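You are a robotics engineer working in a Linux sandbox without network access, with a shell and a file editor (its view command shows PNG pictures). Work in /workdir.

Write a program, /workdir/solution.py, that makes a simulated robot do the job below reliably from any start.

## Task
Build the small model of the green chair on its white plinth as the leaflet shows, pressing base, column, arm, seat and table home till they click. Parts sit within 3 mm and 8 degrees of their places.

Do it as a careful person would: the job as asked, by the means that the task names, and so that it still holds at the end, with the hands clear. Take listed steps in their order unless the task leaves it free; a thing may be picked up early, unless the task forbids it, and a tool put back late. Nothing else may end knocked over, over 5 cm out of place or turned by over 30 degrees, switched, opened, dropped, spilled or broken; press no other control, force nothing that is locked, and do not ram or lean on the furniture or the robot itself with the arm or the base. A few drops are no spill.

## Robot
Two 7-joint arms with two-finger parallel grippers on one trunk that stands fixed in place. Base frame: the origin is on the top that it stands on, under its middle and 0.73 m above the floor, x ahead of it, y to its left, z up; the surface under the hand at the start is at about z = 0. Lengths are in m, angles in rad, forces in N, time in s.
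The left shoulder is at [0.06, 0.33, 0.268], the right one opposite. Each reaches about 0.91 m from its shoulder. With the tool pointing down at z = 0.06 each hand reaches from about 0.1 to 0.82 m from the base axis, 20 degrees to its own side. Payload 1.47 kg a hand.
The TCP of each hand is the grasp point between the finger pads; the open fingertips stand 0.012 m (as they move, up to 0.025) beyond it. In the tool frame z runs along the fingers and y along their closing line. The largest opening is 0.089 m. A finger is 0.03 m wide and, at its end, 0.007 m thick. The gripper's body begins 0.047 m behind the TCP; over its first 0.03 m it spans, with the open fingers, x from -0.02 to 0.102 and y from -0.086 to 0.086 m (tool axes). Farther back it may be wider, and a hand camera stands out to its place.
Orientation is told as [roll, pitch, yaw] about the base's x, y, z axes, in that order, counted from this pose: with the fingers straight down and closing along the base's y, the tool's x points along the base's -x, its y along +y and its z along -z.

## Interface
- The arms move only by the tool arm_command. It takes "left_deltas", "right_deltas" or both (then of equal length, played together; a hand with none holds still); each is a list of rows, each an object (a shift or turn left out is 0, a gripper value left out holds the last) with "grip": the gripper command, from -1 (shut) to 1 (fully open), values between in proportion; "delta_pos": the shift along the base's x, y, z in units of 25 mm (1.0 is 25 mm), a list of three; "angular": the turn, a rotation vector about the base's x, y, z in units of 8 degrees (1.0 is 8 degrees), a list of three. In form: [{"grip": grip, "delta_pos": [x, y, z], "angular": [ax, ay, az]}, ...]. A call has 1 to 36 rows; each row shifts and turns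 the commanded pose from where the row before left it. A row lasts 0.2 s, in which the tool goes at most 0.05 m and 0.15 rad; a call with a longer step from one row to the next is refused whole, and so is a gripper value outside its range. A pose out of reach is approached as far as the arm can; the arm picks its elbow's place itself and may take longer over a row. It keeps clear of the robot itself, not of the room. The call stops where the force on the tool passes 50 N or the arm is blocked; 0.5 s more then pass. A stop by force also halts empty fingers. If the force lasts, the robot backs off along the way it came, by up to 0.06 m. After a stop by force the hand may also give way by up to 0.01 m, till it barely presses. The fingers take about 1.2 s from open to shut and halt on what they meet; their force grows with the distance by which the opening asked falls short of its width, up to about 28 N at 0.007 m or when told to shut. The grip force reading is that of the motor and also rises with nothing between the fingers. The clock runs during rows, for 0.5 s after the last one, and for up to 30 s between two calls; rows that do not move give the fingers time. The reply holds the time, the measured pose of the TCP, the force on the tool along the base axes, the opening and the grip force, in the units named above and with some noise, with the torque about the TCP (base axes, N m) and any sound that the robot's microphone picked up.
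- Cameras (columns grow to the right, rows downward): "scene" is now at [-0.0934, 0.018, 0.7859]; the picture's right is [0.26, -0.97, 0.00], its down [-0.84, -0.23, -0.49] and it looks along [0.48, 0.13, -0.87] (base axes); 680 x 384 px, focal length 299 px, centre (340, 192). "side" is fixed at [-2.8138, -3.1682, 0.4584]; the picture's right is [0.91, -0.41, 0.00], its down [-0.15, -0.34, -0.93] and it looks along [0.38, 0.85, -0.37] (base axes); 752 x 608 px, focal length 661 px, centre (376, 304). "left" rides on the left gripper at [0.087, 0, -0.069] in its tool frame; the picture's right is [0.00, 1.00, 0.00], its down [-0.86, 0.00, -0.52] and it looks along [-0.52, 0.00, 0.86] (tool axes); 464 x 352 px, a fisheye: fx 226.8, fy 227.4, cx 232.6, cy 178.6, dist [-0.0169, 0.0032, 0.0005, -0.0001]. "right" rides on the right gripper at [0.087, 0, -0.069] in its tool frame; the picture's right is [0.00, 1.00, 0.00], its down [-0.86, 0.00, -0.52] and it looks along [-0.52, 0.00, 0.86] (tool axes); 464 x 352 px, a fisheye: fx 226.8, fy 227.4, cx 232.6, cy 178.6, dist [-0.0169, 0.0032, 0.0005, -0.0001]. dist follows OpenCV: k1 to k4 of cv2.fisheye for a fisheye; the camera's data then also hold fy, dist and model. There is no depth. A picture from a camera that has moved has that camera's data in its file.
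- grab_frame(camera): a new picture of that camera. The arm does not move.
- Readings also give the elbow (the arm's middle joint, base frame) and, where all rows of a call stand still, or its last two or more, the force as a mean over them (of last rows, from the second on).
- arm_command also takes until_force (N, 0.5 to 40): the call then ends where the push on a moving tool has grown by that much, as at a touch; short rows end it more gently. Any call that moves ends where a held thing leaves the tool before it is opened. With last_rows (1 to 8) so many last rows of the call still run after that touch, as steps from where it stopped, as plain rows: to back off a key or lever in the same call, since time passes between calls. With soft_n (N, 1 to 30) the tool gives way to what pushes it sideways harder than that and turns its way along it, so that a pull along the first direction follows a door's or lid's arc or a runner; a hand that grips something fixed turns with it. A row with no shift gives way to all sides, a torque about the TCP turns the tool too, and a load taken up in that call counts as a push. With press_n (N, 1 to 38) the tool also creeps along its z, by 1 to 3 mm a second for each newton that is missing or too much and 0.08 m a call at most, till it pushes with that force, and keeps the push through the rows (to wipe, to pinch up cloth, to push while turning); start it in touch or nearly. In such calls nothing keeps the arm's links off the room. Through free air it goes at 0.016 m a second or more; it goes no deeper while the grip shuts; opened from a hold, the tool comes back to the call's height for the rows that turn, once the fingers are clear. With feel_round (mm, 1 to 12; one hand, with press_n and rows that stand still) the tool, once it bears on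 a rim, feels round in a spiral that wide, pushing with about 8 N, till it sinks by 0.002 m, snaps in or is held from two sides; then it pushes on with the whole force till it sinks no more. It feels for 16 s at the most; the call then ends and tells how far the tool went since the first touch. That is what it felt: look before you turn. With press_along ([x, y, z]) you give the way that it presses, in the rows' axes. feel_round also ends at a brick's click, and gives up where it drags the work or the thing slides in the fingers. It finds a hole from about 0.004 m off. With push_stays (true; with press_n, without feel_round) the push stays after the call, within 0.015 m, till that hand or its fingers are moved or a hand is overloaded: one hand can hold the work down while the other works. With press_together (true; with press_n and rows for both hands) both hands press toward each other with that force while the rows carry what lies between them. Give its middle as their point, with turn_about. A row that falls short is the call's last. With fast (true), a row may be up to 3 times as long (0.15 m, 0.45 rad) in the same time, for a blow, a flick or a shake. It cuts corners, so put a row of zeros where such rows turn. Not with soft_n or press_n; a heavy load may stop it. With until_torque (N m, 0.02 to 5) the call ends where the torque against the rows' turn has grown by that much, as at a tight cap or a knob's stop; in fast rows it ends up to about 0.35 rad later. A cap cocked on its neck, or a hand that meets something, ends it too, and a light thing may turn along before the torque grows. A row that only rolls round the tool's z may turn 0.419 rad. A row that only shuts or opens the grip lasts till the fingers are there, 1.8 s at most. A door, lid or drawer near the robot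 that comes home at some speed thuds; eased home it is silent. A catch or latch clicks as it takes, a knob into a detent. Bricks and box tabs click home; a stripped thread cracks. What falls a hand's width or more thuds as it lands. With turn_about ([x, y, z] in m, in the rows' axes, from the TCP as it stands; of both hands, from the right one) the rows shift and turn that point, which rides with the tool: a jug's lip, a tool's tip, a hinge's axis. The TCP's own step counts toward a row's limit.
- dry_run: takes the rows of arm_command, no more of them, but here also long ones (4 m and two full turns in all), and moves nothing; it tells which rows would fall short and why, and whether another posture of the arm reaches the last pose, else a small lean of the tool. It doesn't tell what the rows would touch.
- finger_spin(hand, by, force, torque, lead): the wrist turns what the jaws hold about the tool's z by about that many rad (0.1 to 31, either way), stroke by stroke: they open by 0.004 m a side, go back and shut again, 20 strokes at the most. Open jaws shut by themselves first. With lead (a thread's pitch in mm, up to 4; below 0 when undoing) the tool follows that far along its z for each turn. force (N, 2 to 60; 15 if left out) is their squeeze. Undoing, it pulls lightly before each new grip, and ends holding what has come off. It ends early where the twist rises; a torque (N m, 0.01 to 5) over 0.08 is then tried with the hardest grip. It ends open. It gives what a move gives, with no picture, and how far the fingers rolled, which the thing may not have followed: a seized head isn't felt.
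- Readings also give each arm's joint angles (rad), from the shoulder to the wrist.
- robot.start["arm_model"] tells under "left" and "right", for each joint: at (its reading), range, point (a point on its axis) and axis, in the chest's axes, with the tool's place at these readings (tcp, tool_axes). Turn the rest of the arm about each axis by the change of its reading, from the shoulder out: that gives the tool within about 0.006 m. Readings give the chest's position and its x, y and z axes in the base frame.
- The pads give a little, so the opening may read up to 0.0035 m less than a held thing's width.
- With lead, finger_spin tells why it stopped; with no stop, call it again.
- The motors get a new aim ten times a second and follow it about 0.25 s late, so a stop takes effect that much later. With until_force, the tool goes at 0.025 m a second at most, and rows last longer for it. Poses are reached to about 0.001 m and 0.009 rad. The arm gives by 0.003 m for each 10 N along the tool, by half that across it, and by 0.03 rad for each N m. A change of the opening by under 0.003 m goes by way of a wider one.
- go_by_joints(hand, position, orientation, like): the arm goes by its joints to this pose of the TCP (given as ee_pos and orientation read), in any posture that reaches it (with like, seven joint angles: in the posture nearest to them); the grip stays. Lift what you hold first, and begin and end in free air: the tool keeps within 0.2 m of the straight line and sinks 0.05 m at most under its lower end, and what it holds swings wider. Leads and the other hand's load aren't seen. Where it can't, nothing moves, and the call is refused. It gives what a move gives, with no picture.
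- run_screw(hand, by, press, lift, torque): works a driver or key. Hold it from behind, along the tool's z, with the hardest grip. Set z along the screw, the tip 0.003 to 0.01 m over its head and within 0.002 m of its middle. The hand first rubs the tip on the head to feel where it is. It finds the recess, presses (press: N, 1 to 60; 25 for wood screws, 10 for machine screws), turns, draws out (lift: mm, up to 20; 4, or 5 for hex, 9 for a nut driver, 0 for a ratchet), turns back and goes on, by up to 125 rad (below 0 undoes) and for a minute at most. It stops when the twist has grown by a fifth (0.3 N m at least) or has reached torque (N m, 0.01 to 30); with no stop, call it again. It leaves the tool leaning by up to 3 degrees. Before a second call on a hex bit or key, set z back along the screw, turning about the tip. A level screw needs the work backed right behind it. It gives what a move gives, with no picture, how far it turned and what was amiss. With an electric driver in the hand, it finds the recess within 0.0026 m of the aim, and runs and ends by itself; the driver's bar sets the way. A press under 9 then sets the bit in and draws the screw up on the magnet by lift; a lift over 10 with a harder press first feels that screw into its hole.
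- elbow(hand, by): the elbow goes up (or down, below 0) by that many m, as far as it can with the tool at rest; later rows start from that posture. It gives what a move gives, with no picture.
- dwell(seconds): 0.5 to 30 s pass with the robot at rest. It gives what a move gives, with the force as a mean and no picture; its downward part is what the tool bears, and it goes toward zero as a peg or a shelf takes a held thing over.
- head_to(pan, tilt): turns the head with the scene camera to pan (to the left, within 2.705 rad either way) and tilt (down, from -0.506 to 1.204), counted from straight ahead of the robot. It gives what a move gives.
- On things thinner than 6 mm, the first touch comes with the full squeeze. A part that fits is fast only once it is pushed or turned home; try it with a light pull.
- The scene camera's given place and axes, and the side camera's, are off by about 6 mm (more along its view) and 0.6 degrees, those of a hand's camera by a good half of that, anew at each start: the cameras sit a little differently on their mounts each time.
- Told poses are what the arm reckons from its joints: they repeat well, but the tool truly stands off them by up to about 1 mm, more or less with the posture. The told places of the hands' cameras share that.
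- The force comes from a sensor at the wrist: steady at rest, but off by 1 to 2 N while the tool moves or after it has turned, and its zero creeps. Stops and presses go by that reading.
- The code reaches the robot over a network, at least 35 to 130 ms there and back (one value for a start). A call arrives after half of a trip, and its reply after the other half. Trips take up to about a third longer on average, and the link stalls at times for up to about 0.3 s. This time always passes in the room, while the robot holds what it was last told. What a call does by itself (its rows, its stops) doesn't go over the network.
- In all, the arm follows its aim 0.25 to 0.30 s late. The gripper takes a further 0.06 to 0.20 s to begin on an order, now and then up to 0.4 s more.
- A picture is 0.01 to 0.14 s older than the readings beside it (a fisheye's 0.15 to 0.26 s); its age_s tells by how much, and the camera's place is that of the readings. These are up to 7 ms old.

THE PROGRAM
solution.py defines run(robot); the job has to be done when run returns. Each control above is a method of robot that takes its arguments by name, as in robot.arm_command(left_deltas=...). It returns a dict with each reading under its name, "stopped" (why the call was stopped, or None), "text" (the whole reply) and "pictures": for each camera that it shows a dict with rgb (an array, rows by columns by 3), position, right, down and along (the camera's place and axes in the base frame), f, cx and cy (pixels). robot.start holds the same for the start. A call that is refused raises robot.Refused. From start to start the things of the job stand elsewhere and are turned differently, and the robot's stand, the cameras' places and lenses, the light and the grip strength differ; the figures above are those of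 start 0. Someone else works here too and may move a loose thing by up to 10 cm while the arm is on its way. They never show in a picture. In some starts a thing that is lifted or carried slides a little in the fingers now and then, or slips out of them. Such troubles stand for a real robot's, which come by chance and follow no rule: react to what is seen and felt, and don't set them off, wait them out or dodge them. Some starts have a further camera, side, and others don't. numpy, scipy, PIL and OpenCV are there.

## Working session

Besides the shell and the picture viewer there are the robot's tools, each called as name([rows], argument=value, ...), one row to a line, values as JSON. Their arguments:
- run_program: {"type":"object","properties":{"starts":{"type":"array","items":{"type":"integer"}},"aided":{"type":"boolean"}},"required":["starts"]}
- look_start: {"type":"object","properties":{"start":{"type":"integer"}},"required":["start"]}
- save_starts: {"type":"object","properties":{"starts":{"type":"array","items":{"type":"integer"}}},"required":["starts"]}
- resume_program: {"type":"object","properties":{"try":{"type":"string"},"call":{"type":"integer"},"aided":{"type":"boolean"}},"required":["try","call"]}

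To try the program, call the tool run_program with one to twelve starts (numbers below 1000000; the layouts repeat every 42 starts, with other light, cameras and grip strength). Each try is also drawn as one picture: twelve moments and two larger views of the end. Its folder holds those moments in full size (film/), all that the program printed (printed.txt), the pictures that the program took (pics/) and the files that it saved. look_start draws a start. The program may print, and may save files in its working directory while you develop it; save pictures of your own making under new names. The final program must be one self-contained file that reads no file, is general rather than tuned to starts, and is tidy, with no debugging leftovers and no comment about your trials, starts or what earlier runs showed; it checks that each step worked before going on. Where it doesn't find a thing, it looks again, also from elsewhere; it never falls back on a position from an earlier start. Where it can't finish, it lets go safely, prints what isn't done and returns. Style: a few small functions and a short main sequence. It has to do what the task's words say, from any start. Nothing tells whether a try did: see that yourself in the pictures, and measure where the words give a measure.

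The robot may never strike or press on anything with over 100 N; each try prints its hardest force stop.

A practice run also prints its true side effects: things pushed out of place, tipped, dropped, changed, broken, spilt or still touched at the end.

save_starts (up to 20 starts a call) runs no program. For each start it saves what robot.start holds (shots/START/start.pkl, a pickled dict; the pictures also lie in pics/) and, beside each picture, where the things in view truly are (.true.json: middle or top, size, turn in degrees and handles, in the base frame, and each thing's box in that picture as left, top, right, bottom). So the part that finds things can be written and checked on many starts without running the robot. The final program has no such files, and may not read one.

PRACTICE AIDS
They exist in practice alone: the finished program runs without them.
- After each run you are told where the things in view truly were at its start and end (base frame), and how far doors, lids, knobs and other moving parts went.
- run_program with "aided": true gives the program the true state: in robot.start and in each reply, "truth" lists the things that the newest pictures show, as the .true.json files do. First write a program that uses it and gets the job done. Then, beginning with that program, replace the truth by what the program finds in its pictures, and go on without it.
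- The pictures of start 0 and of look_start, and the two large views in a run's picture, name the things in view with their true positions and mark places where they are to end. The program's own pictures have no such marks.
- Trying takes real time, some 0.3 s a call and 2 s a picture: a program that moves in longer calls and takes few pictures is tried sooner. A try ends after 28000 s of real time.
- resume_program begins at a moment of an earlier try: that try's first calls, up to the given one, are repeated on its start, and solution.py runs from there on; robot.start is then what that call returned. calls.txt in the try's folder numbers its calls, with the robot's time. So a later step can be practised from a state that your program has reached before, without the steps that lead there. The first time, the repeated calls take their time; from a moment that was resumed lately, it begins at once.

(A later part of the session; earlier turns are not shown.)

```bash
cd /workdir; cat src/a_geom.py src/b_shape.py src/c_view.py src/d_arm.py
```

```text
import collections
import functools
import itertools

import cv2
import numpy as np
from scipy import ndimage
from scipy.optimize import least_squares
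from scipy.sparse.csgraph import dijkstra
from scipy.spatial import ConvexHull, cKDTree
from scipy.spatial.distance import cdist
from scipy.spatial.transform import Rotation

MM = 1e-3
DEG = np.pi / 180
X, Y, Z = np.eye(3)
HANDS = ("left", "right")
OTHER = {"left": "right", "right": "left"}
WIDE = 0.089  # the largest opening
SPARE = 0.01  # how much wider than a part the fingers open
ROUND = 24  # so many turns stand for any turn of a round part
RANDOM = np.random.default_rng(0)


class Failed(Exception):
    """A step did not work out."""


# ---------------------------------------------------------------- poses (4 x 4 matrices)

def shift(*xyz):
    pose = np.eye(4)
    pose[:3, 3] = np.ravel(xyz)
    return pose


def turn(vector):
    pose = np.eye(4)
    pose[:3, :3] = cv2.Rodrigues(np.asarray(vector, float))[0]
    return pose


def inv(pose):
    return np.linalg.inv(pose)


def apply(pose, points):
    return points @ np.swapaxes(pose[..., :3, :3], -1, -2) + pose[..., None, :3, 3]


def norm(vectors):
    return np.sqrt(dot(vectors, vectors))


def unit(vectors):
    return vectors / (norm(vectors)[..., None] + 1e-12)


def dot(a, b):
    return np.einsum("...i,...i", a, b)


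def distance(pose, other):
    return norm((pose - other)[:3, 3])


def rotvec(pose):
    return Rotation.from_matrix(pose[..., :3, :3]).as_rotvec()


def tool_pose(place, along, closing):
    """Tool at a place, with its fingers along one direction and closing along another."""
    pose = shift(place)
    z = unit(np.asarray(along, float))
    y = unit(closing - z * dot(z, np.asarray(closing, float)))
    pose[:3, :3] = np.column_stack([np.cross(y, z), y, z])
    return pose


def half_turns(point, axes):
    """About some axes through a point (mm)."""
    return [shift(np.multiply(point, MM)) @ turn(unit(axis) * np.pi) @ shift(np.multiply(point, -MM)) for axis in axes]


def pointing_down(place, yaw, pitch=0.0):
    return shift(place) @ turn(Z * yaw) @ turn(Y * (np.pi + pitch))


# ---------------------------------------------------------------- shapes

def box(x, y, z):
    return np.array(list(itertools.product(x, y, z)), float)


def lathe(profile, at=(0, 0), sides=16):
    """Solid of revolution about a vertical axis, from (radius, height) pairs."""
    angles = np.arange(sides) * 2 * np.pi / sides
    return np.array([(at[0] + r * np.cos(a), at[1] + r * np.sin(a), z) for r, z in profile for a in angles])


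def post(radius, bottom, top, at=(0, 0)):
    return lathe([(radius, bottom), (radius, top)], at)


def rod(start, end, radius):
    frame = tool_pose(start, np.subtract(end, start), np.array([0.3, 0.9, 0.1]))
    return apply(frame, lathe([(radius, 0), (radius, norm(np.subtract(end, start)))], sides=12))


def thinned(points, spacing):
    return points[np.unique(np.round(points / spacing).astype(np.int64) @ [1, 1 << 20, 1 << 40], True)[1]]


def surface_points(hull, spacing):
    points = []
    for corners in hull.points[hull.simplices]:
        n = int(np.ceil(norm(corners - np.roll(corners, 1, 0)).max() / spacing * 1.4))
        u, v = np.triu_indices(n + 1)
        points.append(np.column_stack([u, v - u, n - v]) / n @ corners)
    return np.concatenate(points)


def edge_points(hull, spacing):
    """Rows of (point, edge direction, normal of one face, normal of the other face)."""
    rows = []
    for face, neighbours in enumerate(hull.neighbors):
        for other in neighbours[neighbours > face]:
            n1, n2 = hull.equations[[face, other], :3]
            a, b = hull.points[list(set(hull.simplices[face]) & set(hull.simplices[other]))]
            n = max(1, round(norm(b - a) / spacing)) if n1 @ n2 < 0.99999 else 0
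            rows += [(a + (b - a) * (k + 0.5) / n, b - a, n1, n2) for k in range(n)]
    return np.array(rows)


class Shape:
    """A rigid body of convex pieces (corner lists in mm). `plain` pieces lack the body's colour."""

    def __init__(self, pieces, plain=(), spacing=2.5):
        self.hulls = [ConvexHull(np.asarray(piece) * MM) for piece in [*pieces, *plain]]
        self.coloured, self.spacing = len(pieces), spacing * MM
        self.corners = np.concatenate([hull.points for hull in self.hulls])
        self.middle = (self.corners.min(0) + self.corners.max(0)) / 2
        self.radius = norm(self.corners - self.middle).max()
        self.faces = [np.unique(hull.equations.round(6), axis=0) for hull in self.hulls]
        self.planes, self.starts = np.concatenate(self.faces), np.cumsum([0] + [len(planes) for planes in self.faces[:-1]])

    def points(self):
        faces = [surface_points(hull, self.spacing) for hull in self.hulls]
        return thinned(np.concatenate([self.corners] + faces), self.spacing)

    def tree(self):
        return cKDTree(self.points)

    def edges(self):
        return np.concatenate([edge_points(hull, self.spacing) for hull in self.hulls[:self.coloured]])

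    def distance(self, points):
        """Lower bound of the distance of each point; negative inside."""
        flat = points.reshape(-1, 3).T
        heights = [(planes[:, :3] @ flat + planes[:, 3:]).max(0) for planes in self.faces]
        return np.min(heights, 0).reshape(points.shape[:-1])

    def depth(self, eye, rays, pose=np.eye(4)):
        """Distance along each ray to its first hit; infinite for a miss."""
        eye, rays, depth = (eye - pose[:3, 3]) @ pose[:3, :3], rays @ pose[:3, :3], np.full(len(rays), np.inf)
        near = rays @ (self.middle - eye) > np.emath.sqrt(norm(self.middle - eye) ** 2 - self.radius ** 2).real
        near |= norm(self.middle - eye) < self.radius
        if not near.any():
            return depth
        slope = (self.planes[:, :3] @ rays[near].T + 1e-12).astype(np.float32)
        cross = -(self.planes[:, :3] @ eye + self.planes[:, 3]).astype(np.float32)[:, None] / slope
        enter = np.maximum.reduceat(np.where(slope < 0, cross, -np.inf), self.starts)
        leave = np.minimum.reduceat(np.where(slope > 0, cross, np.inf), self.starts)
        depth[near] = np.where((enter < leave) & (enter > 0), enter, np.inf).min(0)
        return depth

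    def outline(self, eye, pixel):
        """Points of the outline seen from an eye, and the outward direction at each."""
        point, edge, n1, n2 = self.edges.transpose(1, 0, 2)
        rim = dot(point - eye, n1) * dot(point - eye, n2) < 0
        point, out = point[rim], unit(np.cross(edge[rim], point[rim] - eye))
        out *= np.sign(dot(out, (n1 + n2)[rim]))[:, None]
        for step in (0.4, 2.5):
            free = np.isinf(self.depth(eye, unit(point - eye) + out * pixel * step))
            point, out = point[free], out[free]
        return point, out


def fingertip(opening):
    """How far the fingertips stand beyond the TCP."""
    return np.interp(opening, [0, 0.03, 0.06, 0.089], [0.0245, 0.0245, 0.0205, 0.012])


@functools.cache
def gripper_shape(opening_mm):
    """The gripper without the very tips of its fingers, which may come to touch what a part lies on."""
    half, tip = opening_mm / 2, fingertip(opening_mm * MM) / MM - 1.5
    knuckle = np.interp(opening_mm, [0, 30, 89], [-36, -44, -62])
    finger = [np.r_[box((-15, 15), (half, half + 7), [tip]), box((-15, 15), (half, half + 13), (tip - 42, tip - 12))],
              np.r_[box((-13, 13), (half, half + 13), (tip - 42, -60)),
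                    box((-9, 9), [min(half + 50, 87)], (knuckle, knuckle - 15))]]
    body = [box((-33, 33), (-51, 51), (-110, -45)), lathe([(44, -160), (48, -100)], sides=8),
            box((-62, -30), (-20, 20), (-124, -78)),
            [(x, y, z) for x, z in [(71, -77), (88, -64), (101, -64), (112, -85), (92, -100), (35, -128), (35, -108)]
             for y in (-18, 18)]]
    return Shape(finger + [piece * [1, -1, 1] for piece in finger] + body, spacing=8)


def gripper(opening):
    return gripper_shape(round(opening / MM))


# ---------------------------------------------------------------- pictures

CAMERA = tool_pose((0.0866, 0, -0.069), (-0.5175, 0, 0.8557), (-0.8557, 0, -0.5175))
PIXEL = 1 / 227


def looking(eye, target, roll=0.0):
    """The tool's pose that shows a target to its camera, a little to the side away from the fingers."""
    return tool_pose(eye, target - eye, Z) @ turn(Z * roll) @ turn(X * -0.12) @ inv(CAMERA)


def ramp(values, zero, one):
    return np.clip((values - zero) / (one - zero), 0, 1)


def tones(rgb):
    """How well colours (white balanced, the bench's brightness being 1) match each named tone."""
    light = np.log(rgb + 0.06)
    red, blue, light = light[..., 0] - light[..., 1], light[..., 2] - light[..., 1], light[..., 1]
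    warmth = red - blue
    match = {"green": ramp(-blue - 1.9 * np.maximum(red, -0.05), 0.15, 0.45),
             "red": ramp(red - 0.5 * abs(blue), 0.15, 0.4), "blue": ramp(warmth + np.maximum(red, 0) * 3, -0.08, -0.28)}
    rest = 1 - np.maximum.reduce(list(match.values()))
    match["dark"] = rest * ramp(light + 3 * np.maximum(warmth, 0.05), 0.75, -0.15)
    match["white"] = rest * ramp(warmth, 0.26, 0.12) * ramp(light, -0.3, 0.2)
    match["wood"] = (rest - match["dark"]) * ramp(warmth, 0.14, 0.28)
    match["grey"] = rest - match["wood"]
    match["oak"] = rest * ramp(warmth + 0.1 * light, 0.32, 0.52)
    return match


def sample(image, pixels):
    flat = np.resize(pixels.astype(np.float32), (pixels.size // 2000 + 1, 1000, 2))
    values = cv2.remap(image, flat, None, cv2.INTER_LINEAR).reshape((-1,) + image.shape[2:])
    return values[:pixels.size // 2].reshape(pixels.shape[:-1] + image.shape[2:])


class Camera:
    """How a hand's camera sits on its mount, and its colour cast. The open, dark grey pads give a first measure."""

    def __init__(self, picture):
        self.mount, self.white = np.eye(4), np.full(3, np.median(picture["rgb"]), np.float32)
        view = View(picture, self)
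        view.told = CAMERA
        pad = box((-15.4, 13.5), (44.9, 53), (-26, 11.5))
        pads = Thing("pads", Shape([pad, pad * [1, -1, 1]]), "dark")
        error = fit(pads, np.eye(4), [view], reaches=(16, 12, 7, 4, 2, 2), doubt=(0.01, 1e-5))
        self.mount = inv(CAMERA) @ inv(error) @ CAMERA
        faces = box(np.arange(-8, 8), (-45, 45), np.arange(-18, 4)) * MM
        self.white = sample(picture["rgb"], view.project(faces)).mean(0) * [2.3, 2.35, 2.3]

    def balanced(self, rgb):
        """A picture without colour cast, in which the bench's brightness is 1."""
        rgb = cv2.GaussianBlur((rgb / self.white).astype(np.float32), (0, 0), 0.6)
        wood = (abs(rgb[..., 0] / (rgb[..., 2] + 0.01) - 1.7) < 0.4) & (rgb[..., 1] > 0.2)
        return rgb / np.percentile(rgb[wood, 1], 60) if wood.mean() > 0.05 else rgb


class View:
    """A picture of a hand's fisheye camera. `clear` marks where it shows nothing of the robot; `free` is how far."""

    def __init__(self, picture, camera):
        self.camera, self.told = camera, tool_pose(picture["position"], picture["along"], picture["down"])
        self.focal, self.centre = np.array([picture["f"], picture["fy"]]), np.array([picture["cx"], picture["cy"]])
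        self.bend = [*picture["dist"][::-1], 1]
        self.grey, self.rgb = cv2.cvtColor(picture["rgb"], cv2.COLOR_RGB2GRAY), camera.balanced(picture["rgb"])
        self.clear = cv2.circle(np.zeros(self.grey.shape, np.float32), self.centre.astype(int), 226, 1, -1)
        self.free = 9 * self.clear

    @property
    def pose(self):
        return self.told @ self.camera.mount

    @property
    def eye(self):
        return self.pose[:3, 3]

    def project(self, points):
        local = apply(inv(self.pose), points)
        radius = np.hypot(local[..., 0], local[..., 1]) + 1e-12
        angle = np.arctan2(radius, local[..., 2])
        scale = angle * np.polyval(self.bend, np.minimum(angle, 1.5) ** 2) / radius
        return local[..., :2] * scale[..., None] * self.focal + self.centre

    def shows(self, points):
        return sample(self.clear, self.project(np.atleast_2d(points))).mean()

    def rays(self, pixels):
        """Directions in the camera's own frame."""
        flat = (pixels - self.centre) / self.focal
        angle = norm(flat)
        for _ in range(4):
            angle = norm(flat) / np.polyval(self.bend, angle ** 2)
        return np.concatenate([unit(flat) * np.sin(angle)[..., None], np.cos(angle)[..., None]], -1)

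    def pixel_rays(self):
        """Directions in the base frame through every other pixel."""
        return self.rays(np.mgrid[:self.grey.shape[1]:2, :self.grey.shape[0]:2].T + 0.5) @ self.pose[:3, :3].T

    def mask_robot(self, grippers, spheres):
        rays, centres = self.pixel_rays(), spheres[:, :3] - self.eye
        rims = np.sqrt(np.maximum(dot(centres, centres) - spheres[:, 3] ** 2, 0)).astype(np.float32)
        free = np.where(rays @ centres.T > rims, rims, 9).min(-1)
        for shape, pose in grippers:
            free *= np.isinf(shape.depth(self.eye, rays.reshape(-1, 3), pose)).reshape(free.shape)
        self.free = self.clear * cv2.erode(free.repeat(2, 0).repeat(2, 1), np.ones((3, 3)), borderValue=0)
        self.clear = (self.free == 9).astype(np.float32)


def matched_corners(views):
    """Rows of (view, other view) and the two rays of each feature that is seen in both."""
    sift, found, pairs, rays = cv2.SIFT_create(contrastThreshold=0.015, enable_precise_upscale=True), [], [], []
    for view in views:
        keys, codes = sift.detectAndCompute(view.grey, cv2.erode(view.clear.astype(np.uint8), np.ones((9, 9))))
        found.append((view.rays(np.array([key.pt for key in keys])), np.sqrt(codes / codes.sum(1, keepdims=True))))
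    for (i, (rays1, codes1)), (j, (rays2, codes2)) in itertools.combinations(enumerate(found), 2):
        unlike = np.sqrt(np.maximum(1 - codes1 @ codes2.T, 0))
        best, (first, second) = unlike.argmin(1), np.sort(unlike)[:, :2].T
        sure = (first < 0.75 * second) & (unlike.argmin(0)[best] == np.arange(len(best)))
        if norm(views[i].eye - views[j].eye) > 0.02:
            pairs += [(i, j)] * sure.sum()
            rays += zip(rays1[sure], rays2[best[sure]])
    return np.array(pairs), np.array(rays)


def calibrate(camera, views):
    """Find how a camera sits on its mount: rays to one feature from two places have to meet."""
    views = [view for view in views if view.camera is camera]
    told, (pairs, rays) = np.array([view.told for view in views]), matched_corners(views)

    def misses(error):
        poses = (told @ shift(error[:3] * MM) @ turn(error[3:] * PIXEL))[pairs]
        a, b = (poses[..., :3, :3] @ rays[..., None])[..., 0].transpose(1, 0, 2)
        base = poses[:, 0, :3, 3] - poses[:, 1, :3, 3]
        miss = dot(np.cross(base, a), b) / np.hypot(norm(np.cross(base, a)), norm(np.cross(base, b)))
< truncated lines 351-375 >
... - 3)
    contrast = norm(colours[:, inner + 1] - colours[:, inner - 1])
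    fall = np.maximum(tone[:, inner - 3] - tone[:, inner + 3], 0)
    strength = np.minimum(contrast / (norm(colours[:, inner]) + 0.3) * 8, 1.5) * (fall + 0.15 * tone[:, inner - 3])
    before, peak, after = contrast[:, :-2], contrast[:, 1:-1], contrast[:, 2:]
    strength = strength[:, 1:-1] * (peak >= before) * (peak > after)
    offset = steps[4:-4] + 0.25 * (after - before) / np.maximum(2 * peak - before - after, 1e-6)
    best = np.arange(len(tone)), (strength / (1 + (steps[4:-4] / reach) ** 2)).argmax(1)
    return points[shown], out[shown], np.clip(offset[best], -reach, reach), ramp(strength[best], 0.03, 0.35)


def fit(thing, pose, views, others=(), reaches=(7, 5, 3, 2, 2), doubt=FREE, axes=np.eye(3)):
    """Move a pose till the outline lies on the edges in the pictures. `doubt` (m, rad) is how far it may be off.

    Each picture's own place is taken to be a little off too, most of all along its line of sight.
    """
    moved, axes = np.zeros(6), np.kron(np.eye(2), axes)
    for reach in reaches:
        middle, stiffness = thing.middle(pose), axes / np.repeat(doubt, 6 // len(doubt)) ** 2 @ axes.T
        pull = -stiffness @ moved
        for view in views:
            points, out, errors, clarity = outline_errors(thing, pose, view, reach, others)
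            rates = np.c_[out, np.cross(points - middle, out)] / (PIXEL * norm(points - view.eye))[:, None]
            weights = clarity / (1 + (errors / (0.4 * reach)) ** 2)
            own, sight = rates.T * weights @ rates, unit(middle - view.eye)
            play = np.linalg.inv(np.eye(3) * (0.5 * MM) ** 2 + np.outer(sight, sight) * (6 * MM) ** 2)
            share = np.eye(6) - own[:, :3] @ np.linalg.solve(own[:3, :3] + play, np.eye(3, 6))
            stiffness, pull = stiffness + share @ own, pull + share @ (rates.T * weights @ errors)
        step = np.linalg.solve(stiffness, pull)
        pose, moved = shift(middle + step[:3]) @ turn(step[3:]) @ shift(-middle) @ pose, moved + step
    return pose


def agreement(thing, pose, views, others=()):
    """The share of the outline that lies on edges in the pictures."""
    found = [outline_errors(thing, pose, view, 2, others)[2:] for view in views]
    errors, clarity = np.concatenate(found, axis=1)
    return (clarity * ramp(abs(errors), 2, 0.7)).sum() / (len(errors) + 5)


# ---------------------------------------------------------------- arm kinematics

# Spheres (x, y, z, radius in mm from the shoulder) round each link of the left arm at zero joint angles.
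LINK_SPHERES = [
    [(0, 0, -280, 64), (0, 0, -210, 50), (0, 0, -160, 50), (0, 0, -110, 50), (0, 0, -55, 52), (0, 0, 0, 62)],
    [(0, -50, 0, 52), (0, -85, 0, 52), (0, -90, 55, 48), (0, -80, 110, 52), (0, -40, 115, 52), (0, 0, 125, 58),
     (0, 0, 175, 48)],
    [(0, 0, 220, 50), (20, 0, 260, 52), (52, 0, 293, 54), (52, 40, 293, 46)],
    [(52, 82, 293, 48), (15, 85, 335, 44), (-22, 80, 375, 48), (-25, 40, 380, 46), (-25, 0, 385, 52),
     (-25, 0, 440, 45)],
    [(-25, 0, 490, 44), (-25, 0, 535, 44), (-25, 30, 585, 40), (-25, 42, 635, 44)],
    [(-25, -10, 635, 43), (-25, -50, 635, 45), (-65, -35, 635, 45), (-101, 0, 630, 52), (-101, 0, 680, 43),
     (-101, 0, 720, 43)]]
MAST = np.array([(-0.01, 0, z, 0.06 if z < 0.13 else 0.04) for z in np.arange(0, 0.75, 0.04)] + [(-0.06, 0, 0.78, 0.11)])
LEVERS = np.array([0.5, 0.5, 0.4, 0.5, 0.3, 0.3, 0.12])
ARM_GAP, TRAVEL_GAP = 0.018, 0.015


class Arm:
    """Kinematics of one 7-joint arm: spherical shoulder, offset elbow and offset wrist."""

    def __init__(self, model, chest):
        self.axes = unit(np.array(model["axis"]))
        self.points = np.array(model["point"]) + chest
        self.tool = shift(model["tcp"] + chest)
        self.tool[:3, :3] = np.array(model["tool_axes"]).T
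        self.limits = np.array(model["range"])
        links = self.links(-np.array(model["at"]))
        self.points = np.array([apply(link, p[None])[0] for link, p in zip(links, self.points)])
        self.axes = np.round([link[:3, :3] @ axis for link, axis in zip(links, self.axes)])
        self.tool = links[6] @ self.tool
        self.tool[:3, :3] = np.round(self.tool[:3, :3])
        self.link = np.repeat(range(6), [len(spheres) for spheres in LINK_SPHERES])
        self.body = np.concatenate(LINK_SPHERES) * MM * [1, np.sign(self.points[0, 1]), 1, 1]
        self.body[:, :3] += self.points[0]

    def links(self, joints):
        """Displacement of each link from the zero posture, shape (..., 7, 4, 4)."""
        joints = np.asarray(joints)
        links = np.zeros(joints.shape + (4, 4))
        turns = Rotation.from_rotvec((joints[..., None] * self.axes).reshape(-1, 3)).as_matrix()
        links[..., :3, :3] = turns.reshape(joints.shape + (3, 3))
        links[..., :3, 3] = self.points - (links[..., :3, :3] @ self.points[..., None])[..., 0]
        links[..., 3, 3] = 1
        for k in range(1, 7):
            links[..., k, :, :] = links[..., k - 1, :, :] @ links[..., k, :, :]
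        return links

    def pose(self, joints):
        return self.links(joints)[..., 6, :, :] @ self.tool

    def spheres(self, joints):
        centres = apply(self.links(joints)[..., self.link, :, :], self.body[:, None, :3])[..., 0, :]
        return np.concatenate([centres, self.body[:, 3:] + 0 * centres[..., :1]], -1)

    def postures(self, pose, margin=0.12):
        """Elbow-up postures that reach a pose, one for each sampled angle of the last joint."""
        shoulder, elbow, wrist, flange = self.points[[0, 3, 5, 6]]
        upper, lower = elbow - shoulder, wrist - elbow
        sign = self.axes.sum(1)
        q7 = np.linspace(*self.limits[6], 701)
        last = pose @ inv(self.tool)
        r6 = last[:3, :3] @ Rotation.from_rotvec(-q7[:, None] * self.axes[6]).as_matrix()
        reach = apply(last, flange[None]) + r6 @ (wrist - flange) - shoulder
        bend = (dot(reach, reach) - upper @ upper - lower @ lower) / (2 * norm(upper) * norm(lower))
        q4 = np.arccos(np.clip(bend, -1, 1)) + np.arctan2(upper[0], upper[2]) - np.arctan2(lower[0], lower[2])
        r4 = Rotation.from_rotvec(q4[:, None] * Y).as_matrix()
        line, aim = unit(upper + r4 @ lower), unit(reach)
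        across, axis6 = np.cross(line, Y), r6[:, :, 1]
        side = axis6 - aim * dot(aim, axis6)[:, None]
        cos = -dot(r4[:, :, 2], line) * dot(aim, axis6) / (dot(r4[:, :, 2], across) * norm(side) + 1e-12)
        up = np.cross(aim, unit(side))
        swivel = cos[:, None] * unit(side) + (np.sqrt(np.clip(1 - cos ** 2, 0, 1)) * np.sign(up[:, 2]))[:, None] * up
        swivel = unit(swivel)
        r3 = np.stack([aim, np.cross(swivel, aim), swivel], 2) @ np.stack([line, 0 * line + Y, across], 1)
        rest = np.swapaxes(r3 @ r4, 1, 2) @ r6
        q5, q6 = np.arctan2(-rest[:, 0, 1], rest[:, 1, 1]), np.arctan2(-rest[:, 2, 0], rest[:, 2, 2])
        found = []
        for s in (1, -1):
            q1, q3 = np.arctan2(s * r3[:, 1, 2], s * r3[:, 0, 2]), np.arctan2(s * r3[:, 2, 1], -s * r3[:, 2, 0])
            q2 = s * np.arccos(np.clip(r3[:, 2, 2], -1, 1))
            joints = np.column_stack([q1, q2, q3, q4, q5, q6, q7 * sign[6]]) * sign
            inside = ((joints > self.limits[:, 0] + margin) & (joints < self.limits[:, 1] - margin)).all(1)
            found.append(joints[inside & (abs(bend) < 1) & (abs(cos) < 1) & (np.maximum(abs(q1), abs(q3)) < 1.9) & (joints[:, 5] > 0.15)])
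        found = np.concatenate(found)
        return found[np.unique(np.cumsum(norm(np.diff(found, axis=0, prepend=0))) // 0.12, True)[1]]


# ---------------------------------------------------------------- keeping clear

def within(columns, corners):
    """Those points, given as columns, that are in or near the box round some corners."""
    low, high = np.float32([corners.min(0) - TRAVEL_GAP, corners.max(0) + TRAVEL_GAP])[..., None]
    return columns.compress(((columns > low) & (columns < high)).all(0), 1)


class Surroundings:
    """What one arm has to keep clear of: walls (planes), things (points) and robot parts (spheres)."""

    def __init__(self, arm, walls, points, spheres):
        self.arm, self.walls, self.spheres = arm, walls, spheres
        self.points, self.tree = points.T.astype(np.float32, order="C"), cKDTree(thinned(points, 7 * MM), compact_nodes=False)

    def wall_gap(self, points):
        return (points @ self.walls[:, :3].T + self.walls[:, 3]).min(-1)

    def sphere_gap(self, points):
        return (cdist(points.reshape(-1, 3), self.spheres[:, :3]) - self.spheres[:, 3]).min(1).reshape(points.shape[:-1])

    def arm_gap(self, joints):
        """Least clearance of the moving links in each posture."""
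        spheres = self.arm.spheres(joints)
        centres, radii = spheres[..., self.arm.link > 0, :3], spheres[..., self.arm.link > 0, 3]
        gap = np.minimum(self.wall_gap(centres), self.tree.query(centres, distance_upper_bound=0.1)[0])
        gap = (np.minimum(np.minimum(gap, centres[..., 2]), self.sphere_gap(centres) - 0.015) - radii).min(-1)
        wrist, base = spheres[..., self.arm.link > 4, None, :], spheres[..., None, self.arm.link < 2, :]
        own = norm(wrist[..., :3] - base[..., :3]) - wrist[..., 3] - base[..., 3]
        return np.minimum(gap, own.min((-1, -2)) - 0.005)

    def thing_gaps(self, pose, opening):
        """How far the points of things near the gripper are from it."""
        shape, local = gripper(opening), inv(pose).astype(np.float32)
        near = local[:3, :3] @ within(self.points, apply(pose, shape.corners)) + local[:3, 3:]
        gaps = [(planes[:, :3] @ within(near, hull.points) + planes[:, 3:]).max(0)
                for hull, planes in zip(shape.hulls, shape.faces)]
        return np.concatenate(gaps)

    def hand_gap(self, pose, opening, joints=None):
        """Least clearance of the gripper; the robot itself counts as nearer than it is."""
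        corners, spheres = apply(pose, gripper(opening).corners), self.spheres
        if joints is not None:
            spheres = np.r_[spheres, self.arm.spheres(joints)[self.arm.link < 5]]
        gap = min(self.wall_gap(corners).min(), corners[:, 2].min(),
                  (gripper(opening).tree.query(apply(inv(pose), spheres[:, :3]), distance_upper_bound=0.17)[0] - spheres[:, 3]).min() - 0.036)
        return self.thing_gaps(pose, opening).min(initial=gap) if gap > 0 else gap

    def load_gap(self, points):
        gap = np.minimum(self.tree.query(points, distance_upper_bound=0.04)[0], points[:, 2])
        return min(gap.min(), self.wall_gap(points).min(), self.sphere_gap(points).min())

    def strain(self, joints, gaps):
        """How awkward postures are: the elbow to the side, joints near their limits, links near something."""
        low, high = self.arm.limits.T + [[0.4, 0.4, 0.4, 0.4, 0.4, 2.4, 0.4], [-0.4, -0.4, -0.4, -0.75, -0.4, -0.4, -0.4]]
        return (2 * self.arm.links(joints)[..., 2, 2, 1] ** 2 + 0.1 * joints[..., 2] ** 2 + 0.1 * joints[..., 4] ** 2
                + 600 * np.maximum(0.06 - gaps, 0) ** 2 + 3 * norm(joints - np.clip(joints, low, high)) ** 2)

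    def postures(self, pose, opening, near=None, roomy=False):
        """Clear postures for a pose, the most comfortable first; if `roomy`, only those with room to spare."""
        if self.hand_gap(pose, opening) > roomy * TRAVEL_GAP and len(joints := self.arm.postures(pose)):
            gaps = self.arm_gap(joints)
            strain = self.strain(joints, gaps)
            order = np.argsort(strain + (0 if near is None else 0.05 * norm(joints - near) ** 2))
            usable = (gaps > ARM_GAP + roomy * TRAVEL_GAP) & (strain * roomy < 1.2)
            yield from (q for q in joints[order[usable[order]]][:24:3] if self.hand_gap(pose, opening, q) > roomy * 0.005)

    def like(self, pose, opening, joints):
        """The clear posture for a pose that is much like a given one, if there is one."""
        found = sorted(self.arm.postures(pose, 0.05), key=lambda q: norm(q - joints))[:4]
        yield from itertools.islice((q for q in found if norm(q - joints) < 0.8 and self.arm_gap(q) > 0.7 * ARM_GAP
                                     and self.hand_gap(pose, opening, q) > 0), 1)

    def slack(self, joints, opening, load):
        """Clearances of arm, hand and load, each as a share of what travelling needs."""
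        pose = self.arm.pose(joints)
        gaps = [self.arm_gap(joints) / ARM_GAP, self.hand_gap(pose, opening, joints) / TRAVEL_GAP,
                self.load_gap(apply(pose, load)) / TRAVEL_GAP if len(load) else 1]
        return np.minimum(gaps, 1)

    def route(self, start, goal, opening, load):
        """Postures that lead from start to goal through free air: the shortest way in an ever denser road map."""
        nodes, blocked = [start, goal], []
        needs = [self.slack(joints, opening, load) - 0.1 for joints in nodes] + [np.full(3, 0.9)]

        @functools.cache
        def free(a, b):
            need = np.minimum(needs[min(a, 2)], needs[min(b, 2)])
            steps = np.linspace(nodes[a], nodes[b], int(norm((nodes[a] - nodes[b]) * LEVERS) / 0.012) + 3)
            return (self.arm_gap(steps).min() >= need[0] * ARM_GAP
                    and all((self.slack(joints, opening, load) >= need).all() for joints in RANDOM.permutation(steps)))

        for spread in np.linspace(0, 1, 8):
            nodes += [joints for joints in self.stopovers(start, goal, opening, spread)
                      if self.slack(joints, opening, load).min() == 1] if spread else []
            while way := shortest_way(cdist(nodes * LEVERS, nodes * LEVERS) + 0.1, blocked):
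                stretches = sorted(itertools.pairwise(way), key=min)
                if all(free(*stretch) for stretch in stretches):
                    return [nodes[k] for k in way[1:]]
                blocked.append(next(stretch for stretch in stretches if not free(*stretch)))
        return None

    def stopovers(self, start, goal, opening, spread):
        """Random postures drawn back and raised from either end, and some between the ends."""
        for joints in (start, goal) * 2:
            step = RANDOM.uniform((-0.1, -0.1, 0), (0.1, 0.1, 0.3)) * (spread, spread, RANDOM.random() ** 0.5)
            pose = shift(step) @ self.arm.pose(joints) @ shift(-Z * RANDOM.uniform(0, 0.12))
            yield from itertools.islice(self.postures(pose, opening, joints), 1)
        for _ in range(3):
            between = start + (goal - start) * RANDOM.uniform(0, 1, 7) + RANDOM.normal(0, 0.15 + 0.3 * spread, 7)
            yield np.clip(between, *(self.arm.limits + [0.15, -0.15]).T)


def shortest_way(lengths, blocked):
    """The nodes on the shortest way from node 0 to node 1, or none."""
    for a, b in blocked:
        lengths[a, b] = lengths[b, a] = 0
    way, onward = [0], dijkstra(lengths, indices=1, return_predecessors=True)[1]
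    while onward[way[-1]] >= 0:
        way.append(onward[way[-1]])
    return way if len(way) > 1 else []
```

```bash
cd /workdir; sed -n 128,165p src/c_view.py; cat src/e_parts.py
```

```text
    views = [view for view in views if view.camera is camera]
    told, (pairs, rays) = np.array([view.told for view in views]), matched_corners(views)

    def misses(error):
        poses = (told @ shift(error[:3] * MM) @ turn(error[3:] * PIXEL))[pairs]
        a, b = (poses[..., :3, :3] @ rays[..., None])[..., 0].transpose(1, 0, 2)
        base = poses[:, 0, :3, 3] - poses[:, 1, :3, 3]
        miss = dot(np.cross(base, a), b) / np.hypot(norm(np.cross(base, a)), norm(np.cross(base, b)))
        return np.r_[miss / PIXEL, error * 0.03]

    error = np.zeros(6)
    for scale in (3, 1, 0.3):
        error = least_squares(misses, error, loss="cauchy", f_scale=scale).x
    camera.mount = shift(error[:3] * MM) @ turn(error[3:] * PIXEL)


# ---------------------------------------------------------------- fitting outlines

FREE, LEVEL = (0.02, 0.5), (0.01, 0.01, 1e-6, 1e-6, 1e-6, 0.02)


def outline_errors(thing, pose, view, reach, others):
    """Points of a thing's outline, their outward directions, how far out the picture's edge lies, and how clearly."""
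    points, out = thing.shape.outline(apply(inv(pose), view.eye[None])[0], PIXEL)
    points, out = apply(pose, points), out @ pose[:3, :3].T
    pixels, ranges = view.project(points), norm(points - view.eye)
    across = view.project(points + out * PIXEL * ranges[:, None]) - pixels
    shown = sample(view.free, pixels[:, None] + across[:, None] * [[-2], [2]]).min(1, initial=9) > ranges
    for other in others:
        shown &= other.shape.depth(view.eye, unit(points - view.eye), other.pose) > ranges - 0.004
    steps = np.arange(-reach - 2, reach + 2.1, 0.5)
    colours = sample(view.rgb, pixels[shown, None] + across[shown, None] * steps[:, None])
    tone, inner = tones(colours)[thing.tone], np.arange(3, len(steps) - 3)
    contrast = norm(colours[:, inner + 1] - colours[:, inner - 1])
    fall = np.maximum(tone[:, inner - 3] - tone[:, inner + 3], 0)
    strength = np.minimum(contrast / (norm(colours[:, inner]) + 0.3) * 8, 1.5) * (fall + 0.15 * tone[:, inner - 3])
    before, peak, after = contrast[:, :-2], contrast[:, 1:-1], contrast[:, 2:]
    strength = strength[:, 1:-1] * (peak >= before) * (peak > after)


# ---------------------------------------------------------------- the kit (mm, each part as it stands when built in)

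CUPS = [(80 * np.cos(k * 72 * DEG), 80 * np.sin(k * 72 * DEG)) for k in range(5)]
SWING = np.array([-0.8, 0.6, 0])
BOARD = 12
HOLDER = (-103.9, -4.9)
# Rows across the seat's shell, front edge first: x, z, half width, and how far its sides bend away in x and z.
SEAT_ROWS = np.array([
    (-69.6, 9.4, 47.7, 1.2, 2.2), (-64.4, 13.2, 55.5, 0.5, 1.5), (-56.2, 15.4, 60.1, -0.2, 1.8),
    (-29.5, 14, 59.9, -3.6, 5.1), (6.1, 11.2, 59.2, -6.3, 8.3), (34.8, 12.1, 57.9, -9, 9.9),
    (50.2, 17.5, 56.4, -12.3, 9.3), (60.3, 31.4, 52.6, -14.9, 8.5), (63.5, 50.3, 53.8, -14.3, 6.4),
    (69.1, 77.1, 55.3, -10.6, 3.2), (74.3, 106.3, 53.5, -6, 0.3), (76.8, 114.2, 51.7, -5.5, 0.1),
    (80, 119.3, 46, -4.9, -0.3)])


def seat_point(row, side):
    x, z, width, dx, dz = (np.interp(row, range(len(SEAT_ROWS)), column) for column in SEAT_ROWS.T)
    return np.array([x + side ** 2 * dx, side * width, z + side ** 2 * dz])


def seat_normal(row, side):
    return unit(np.cross(seat_point(row + 0.5, side) - seat_point(row - 0.5, side),
                         seat_point(row, side + 0.1) - seat_point(row, side - 0.1)))


def seat_shape():
    patches = [[seat_point(r, s) + seat_normal(r, s) * skin
                for r in (row, row + 1) for s in (side, side + 1 / 3) for skin in (-1.3, 1.3)]
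               for row in range(len(SEAT_ROWS) - 1) for side in np.arange(-3, 3) / 3]
    return Shape(patches, [box((-7.5, 7.5), (-7.5, 7.5), (0, 8)), box((-28, 32), (-24, 24), (7, 9))], 4)


def star_shape():
    leg = np.r_[box([9], (-3.5, 3.5), (19, 33.4)), box([80], (-3.5, 3.5), (2, 8.6))]
    legs = [apply(turn(Z * k * 72 * DEG), leg) for k in range(5)]
    return Shape([post(11.4, 13, 44), post(7, 0, 13)] + legs + [post(5.7, 0, 10.3, cup) for cup in CUPS])


def arm_shape():
    path = [SWING * out + Z * up for out, up in [(8, 4.2), (90, 4.2), (97.1, 7.1), (100, 14.2), (100, 68)]]
    return Shape([box((-8, 8), (-8, 8), (0, 8)), post(5.8, 67.5, 81, SWING * 100)]
                 + [rod(a, b, 3.3) for a, b in zip(path, path[1:])], [post(3, 81, 89, SWING * 100)])


def table_shape():
    plate = np.concatenate([post(5, 8.5, 15, (x, y)) for x in (-85.5, 5) for y in (-117, 10)])
    return Shape([plate, post(13, -1, 15, HOLDER), box((-6.5, 6.5), (-6.5, 6.5), (0, 10))])


def plinth_shape():
    fittings = [post(12, 16, 20.5, cup) for cup in CUPS] + [post(3, 16, 40), box((-105, -93), (-35, 35), (16, 23.5))]
    return Shape([box((-111, 101), (-109, 109), (15.5, 16))], [box((-111, 101), (-109, 109), (0, 15.5))] + fittings, 4)


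def holder_shapes():
    board = Shape([box((-142, 142), (-100, 100), (0, 12))],
                  [box((38, 100), (-32, 9), (12, 25)), box((-47, -27), (60, 80), (12, 26)), post(4, 12, 28, (-42, -72))], 4)
    rails = [box((-28, 49), (y - 4, y + 4), (12, 28)) for y in (-15, -100)]
    slots = [box((x - 7, x + 7), (47, 117), (12, 20)) for x in (-46, 2)]
    return [board, Shape([box((-62, 62), (-127, 127), (0, 12))], rails + slots, 4),
            Shape([box((-22, 22), (-110, 110), (0, 12))], [], 4)]


class Thing:
    """Something on the bench, with the tone that tells it from the rest. Its pose is None till it is found."""

    def __init__(self, name, shape, tone, pose=None):
        self.name, self.shape, self.tone, self.pose = name, shape, tone, pose

    def points(self):
        return apply(self.pose, self.shape.points)

    def distance(self, points):
        return self.shape.distance(apply(inv(self.pose), points))

    def middle(self, pose=None):
        return apply(self.pose if pose is None else pose, self.shape.middle[None])[0]


class Part(Thing):
    """A loose part of the model.

    `rests` are the sides that it may be set down on, `folds` is in how many ways it fits when turned about its
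    axis, and `looks` is in how many it looks the same. `depth` (mm) is how far it slides into its place.
    `twins` are turns after which it could be mistaken for itself.
    """

    def __init__(self, name, shape, tone, grasps, rests=(-Z,), folds=1, looks=None, depth=9, clicks=False, twins=()):
        super().__init__(name, shape, tone)
        self.twins = twins
        self.rests, self.folds, self.looks, self.depth, self.clicks = rests, folds, looks or folds, depth * MM, clicks
        self.grasps = list(grasps)
        self.tools = np.array([grasp.pose for grasp in self.grasps])
        self.parent, self.target, self.sure, self.built, self.failures = None, np.eye(4), 0, False, 0

    @functools.cache
    def allows(self, index):
        """Whether the part's own shape leaves room for one of its grasps."""
        return gripper(self.grasps[index].width + 4 * MM).distance(apply(inv(self.tools[index]), self.shape.points)).min() > 0

    def guesses(self, count):
        """Upright or on any face of its hull, turned any way."""
        hull = ConvexHull(self.shape.corners)
        sides = np.diff(hull.points[hull.simplices], axis=1)
        areas = norm(np.cross(sides[:, 0], sides[:, 1]))
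        down = hull.equations[RANDOM.choice(len(areas), count, p=areas / areas.sum()), :3]
        tilts = unit(np.cross(down + 1e-6 * X, -Z)) * np.arccos(-down[:, 2:]) * (RANDOM.random((count, 1)) < 0.6)
        return Rotation.from_rotvec(RANDOM.uniform(-np.pi, np.pi, (count, 1)) * Z) * Rotation.from_rotvec(tilts)

    def resting(self, down):
        """The pose, about the origin, in which it comes to rest when it is set on one of its sides."""
        centre, faces = self.shape.points.mean(0), ConvexHull(self.shape.corners).equations
        for _ in range(9):
            down = faces[np.argmin(faces[:, :3] @ down / (faces[:, :3] @ centre + faces[:, 3])), :3]
        pose = turn(unit(np.cross(down + 1e-6 * X, -Z)) * np.arccos(-down[2])) @ shift(-centre)
        return shift(-Z * apply(pose, self.shape.corners)[:, 2].min()) @ pose


# A `firm` grasp bears the press into place; a `propped` one is lowered till the pads' edges rest on the part.
Grasp = collections.namedtuple("Grasp", "pose width cost firm propped")


def pinches(point, along, closing, width, leans, depths, sides=(0,), rolls=(0,), cost=0.0, firm=True, propped=False):
    """Grasps (mm, degrees) whose pads meet a point at some depth from their tips and some way to their side.

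    The hand is first rolled about the direction `along`, then leaned away from it.
    """
    for roll, lean in itertools.product(rolls, leans):
        pose = tool_pose(np.multiply(point, MM), along, closing) @ turn(Z * roll * DEG) @ turn(Y * lean * DEG)
        for depth, side in itertools.product(depths, sides):
            tool = pose @ shift(-side * MM, 0, depth * MM - fingertip(width * MM))
            for flip in (1, -1):
                risk = cost + (side / 13) ** 2 + 0.15 * abs(depth - depths[0])
                yield Grasp(tool * [flip, flip, 1, 1], width * MM, risk, firm, propped)


def fan(most, step=15, middle=0):
    return range(middle - most, middle + most + (most < 180), step)


def card(name, tone, thickness, length, height, folds):
    grasps = [*pinches((0, 0, height - 7), -Z, X, thickness, fan(45), (8,)),
              *pinches((0, 0, height - 5), -Z, Y, length, fan(180, 10), (2, 0.5), (-10, 0, 10), cost=1)]
    shape = Shape([box((-thickness / 2, thickness / 2), (-length / 2, length / 2), (0, height))])
    return Part(name, shape, tone, grasps, (X, -X), folds)


def castor():
    hood = lathe([(4.5, 1.2)] + [(8 * np.cos(angle * DEG), 9 + 8 * np.sin(angle * DEG)) for angle in range(-30, 90, 20)])
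    grasps = [*pinches((0, 0, 9), -Z, Y, 16.7, range(0, 190, 10), (2.5, 0.5), (-11, -7, 0, 7, 11)),
              *pinches((0, 0, 12), -Z, Y, 16.7, range(0, 80, 10), (2.5, 1), (-12, -7, 7, 12), cost=0.7),
              *pinches((0, 0, 19), -Z, Y, 4.4, range(0, 80, 10), (2,), (-12, -7, 0, 7, 12), cost=0.7)]
    return Part("castor", Shape([hood], [post(2.2, 0, 21.7)], 1.5), "dark", grasps, (-Z, -Z, X), ROUND, depth=6)


def star_base():
    grasps = list(pinches((0, 0, 40), -Z, Y, 22.7, fan(45), (5,), rolls=fan(12, 12)))
    grasps += pinches((55, 0, 12), -Z, Y, 7, fan(180), (6, 3), cost=1.5)
    return Part("star base", star_shape(), "dark", grasps, folds=5, clicks=True)


def column():
    shape = Shape([post(6, 0, 46)], [post(4, 46, 60), post(7, 60, 63), box((-3.5, 3.5), (-3.5, 3.5), (63, 79))])
    grasps = pinches((0, 0, 73), -Z, Y, 7.2, range(0, 100, 10), (6, 3, 1), (-11, -7, 0, 7, 11))
    return Part("column", shape, "dark", grasps, (X,), folds=4, looks=ROUND, depth=27, clicks=True, twins=half_turns(23 * Z, [X]))


def swing_arm():
    grasps = list(pinches(SWING * 30 + Z * 4.2, SWING, Z, 6.8, fan(40, 10, 90), (3, 1.5), (-8, 0, 8), fan(180)))
    for out, up, axis, width in [(65, 4.2, SWING, 6.8), (100, 42, Z, 6.8), (100, 74, Z, 11.6)]:
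        grasps += pinches(SWING * out + Z * up, axis, np.cross(Z, SWING), width, fan(90, 15, 90), (width / 2, 1.5), (-9, 0, 9),
                          fan(180), cost=0.5, firm=False)
    twins = half_turns(SWING * 47 + Z * 42, [Z, SWING]) + half_turns(SWING * 100 + Z * 4.2, [Z - SWING])
    return Part("swing arm", arm_shape(), "dark", grasps, depth=18, clicks=True, twins=twins + [a @ twins[2] for a in twins[:2]])


def seat():
    back = turn(Y * 17.7 * DEG)[:3]
    grasps = [*pinches((74.2, 0, 108), -back[:, 2], back[:, 0], 5, fan(45), (16, 10)),
              *pinches(seat_point(2, 0), X, Z, 5, fan(45), (8,), cost=1)]
    for row, side in itertools.product((3, 9), (-0.8, 0.8)):
        inward = seat_point(row, 0.8 * side) - seat_point(row, 1.2 * side)
        grasps += pinches(seat_point(row, side), inward, seat_normal(row, side), 4, fan(45), (8,), cost=1.5, firm=False)
    return Part("seat", seat_shape(), "green", grasps, clicks=True)


def table():
    grasps = [*pinches((-90, HOLDER[1], 16.5), -Z - X, Y, 26.3, [0], [22], [-16.5], cost=-1.5, propped=True),
              *pinches((*HOLDER, 10), -Z, Y, 26.3, fan(180, 10), (7, 4, 2), (-10, -5, 5, 10), fan(30, 10), firm=False)]
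    return Part("table", table_shape(), "dark", grasps, clicks=True, twins=half_turns((-40, -53.5, 12), [X, Y, Z]))


def bottle():
    shape = Shape([lathe([(8.1, 0), (9.1, 1.5), (9.1, 26.7), (4.1, 36.8)])], [post(3.8, 36.8, 45)])
    grasps = pinches((0, 0, 22), -Z, Y, 18.4, range(0, 130, 10), (6, 3), (-11, -7, 0, 7, 11))
    return Part("bottle", shape, "blue", grasps, (-Z, X), ROUND, depth=14, twins=half_turns(17 * Z, [X]))


def kit():
    return [seat(), table(), star_base(), card("sign", "red", 3.6, 60, 30, 2), card("tablet", "grey", 4, 53, 35, 1),
            bottle(), swing_arm(), column(), *[castor() for _ in CUPS]]


def fixtures():
    leaflet = Shape([[(x, y, 2 * x) for x in (0, 25) for y in (-210, 210)] + [(25, 0, 0)]],
                    [[(x, y, z) for x, z in [(0, 0), (135, 266), (195, 0)] for y in (-210, 210)]], 10)
    return [Thing("leaflet", leaflet, "white"),
            *[Thing(name, shape, "oak") for name, shape in zip(("parts board", "table rest", "strip"), holder_shapes())]]


# The sockets and slots that the holders have for parts: the holder, and the place on it.
SOCKETS = {"column": ("parts board", (-37, 70, 12)), "sign": ("table rest", (-46, 82, 12)),
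           "tablet": ("table rest", (2, 82, 12))}
# The leaflet's steps: the part, what it goes on, and the place on that.
STEPS = [("sign", "plinth", (-99.2, 0, 15.5)), *[("castor", "plinth", (*cup, 16)) for cup in CUPS],
         ("star base", "plinth", (0, 0, 31)), ("column", "star base", (0, 0, 18.3)),
         ("swing arm", "column", (0, 0, 62)), ("seat", "swing arm", (0, 0, 8.7)), ("table", "swing arm", (-79.3, 60.6, 80.5)),
         ("tablet", "table", (-82, -67, 10)), ("bottle", "table", (*HOLDER, 1.5))]
```

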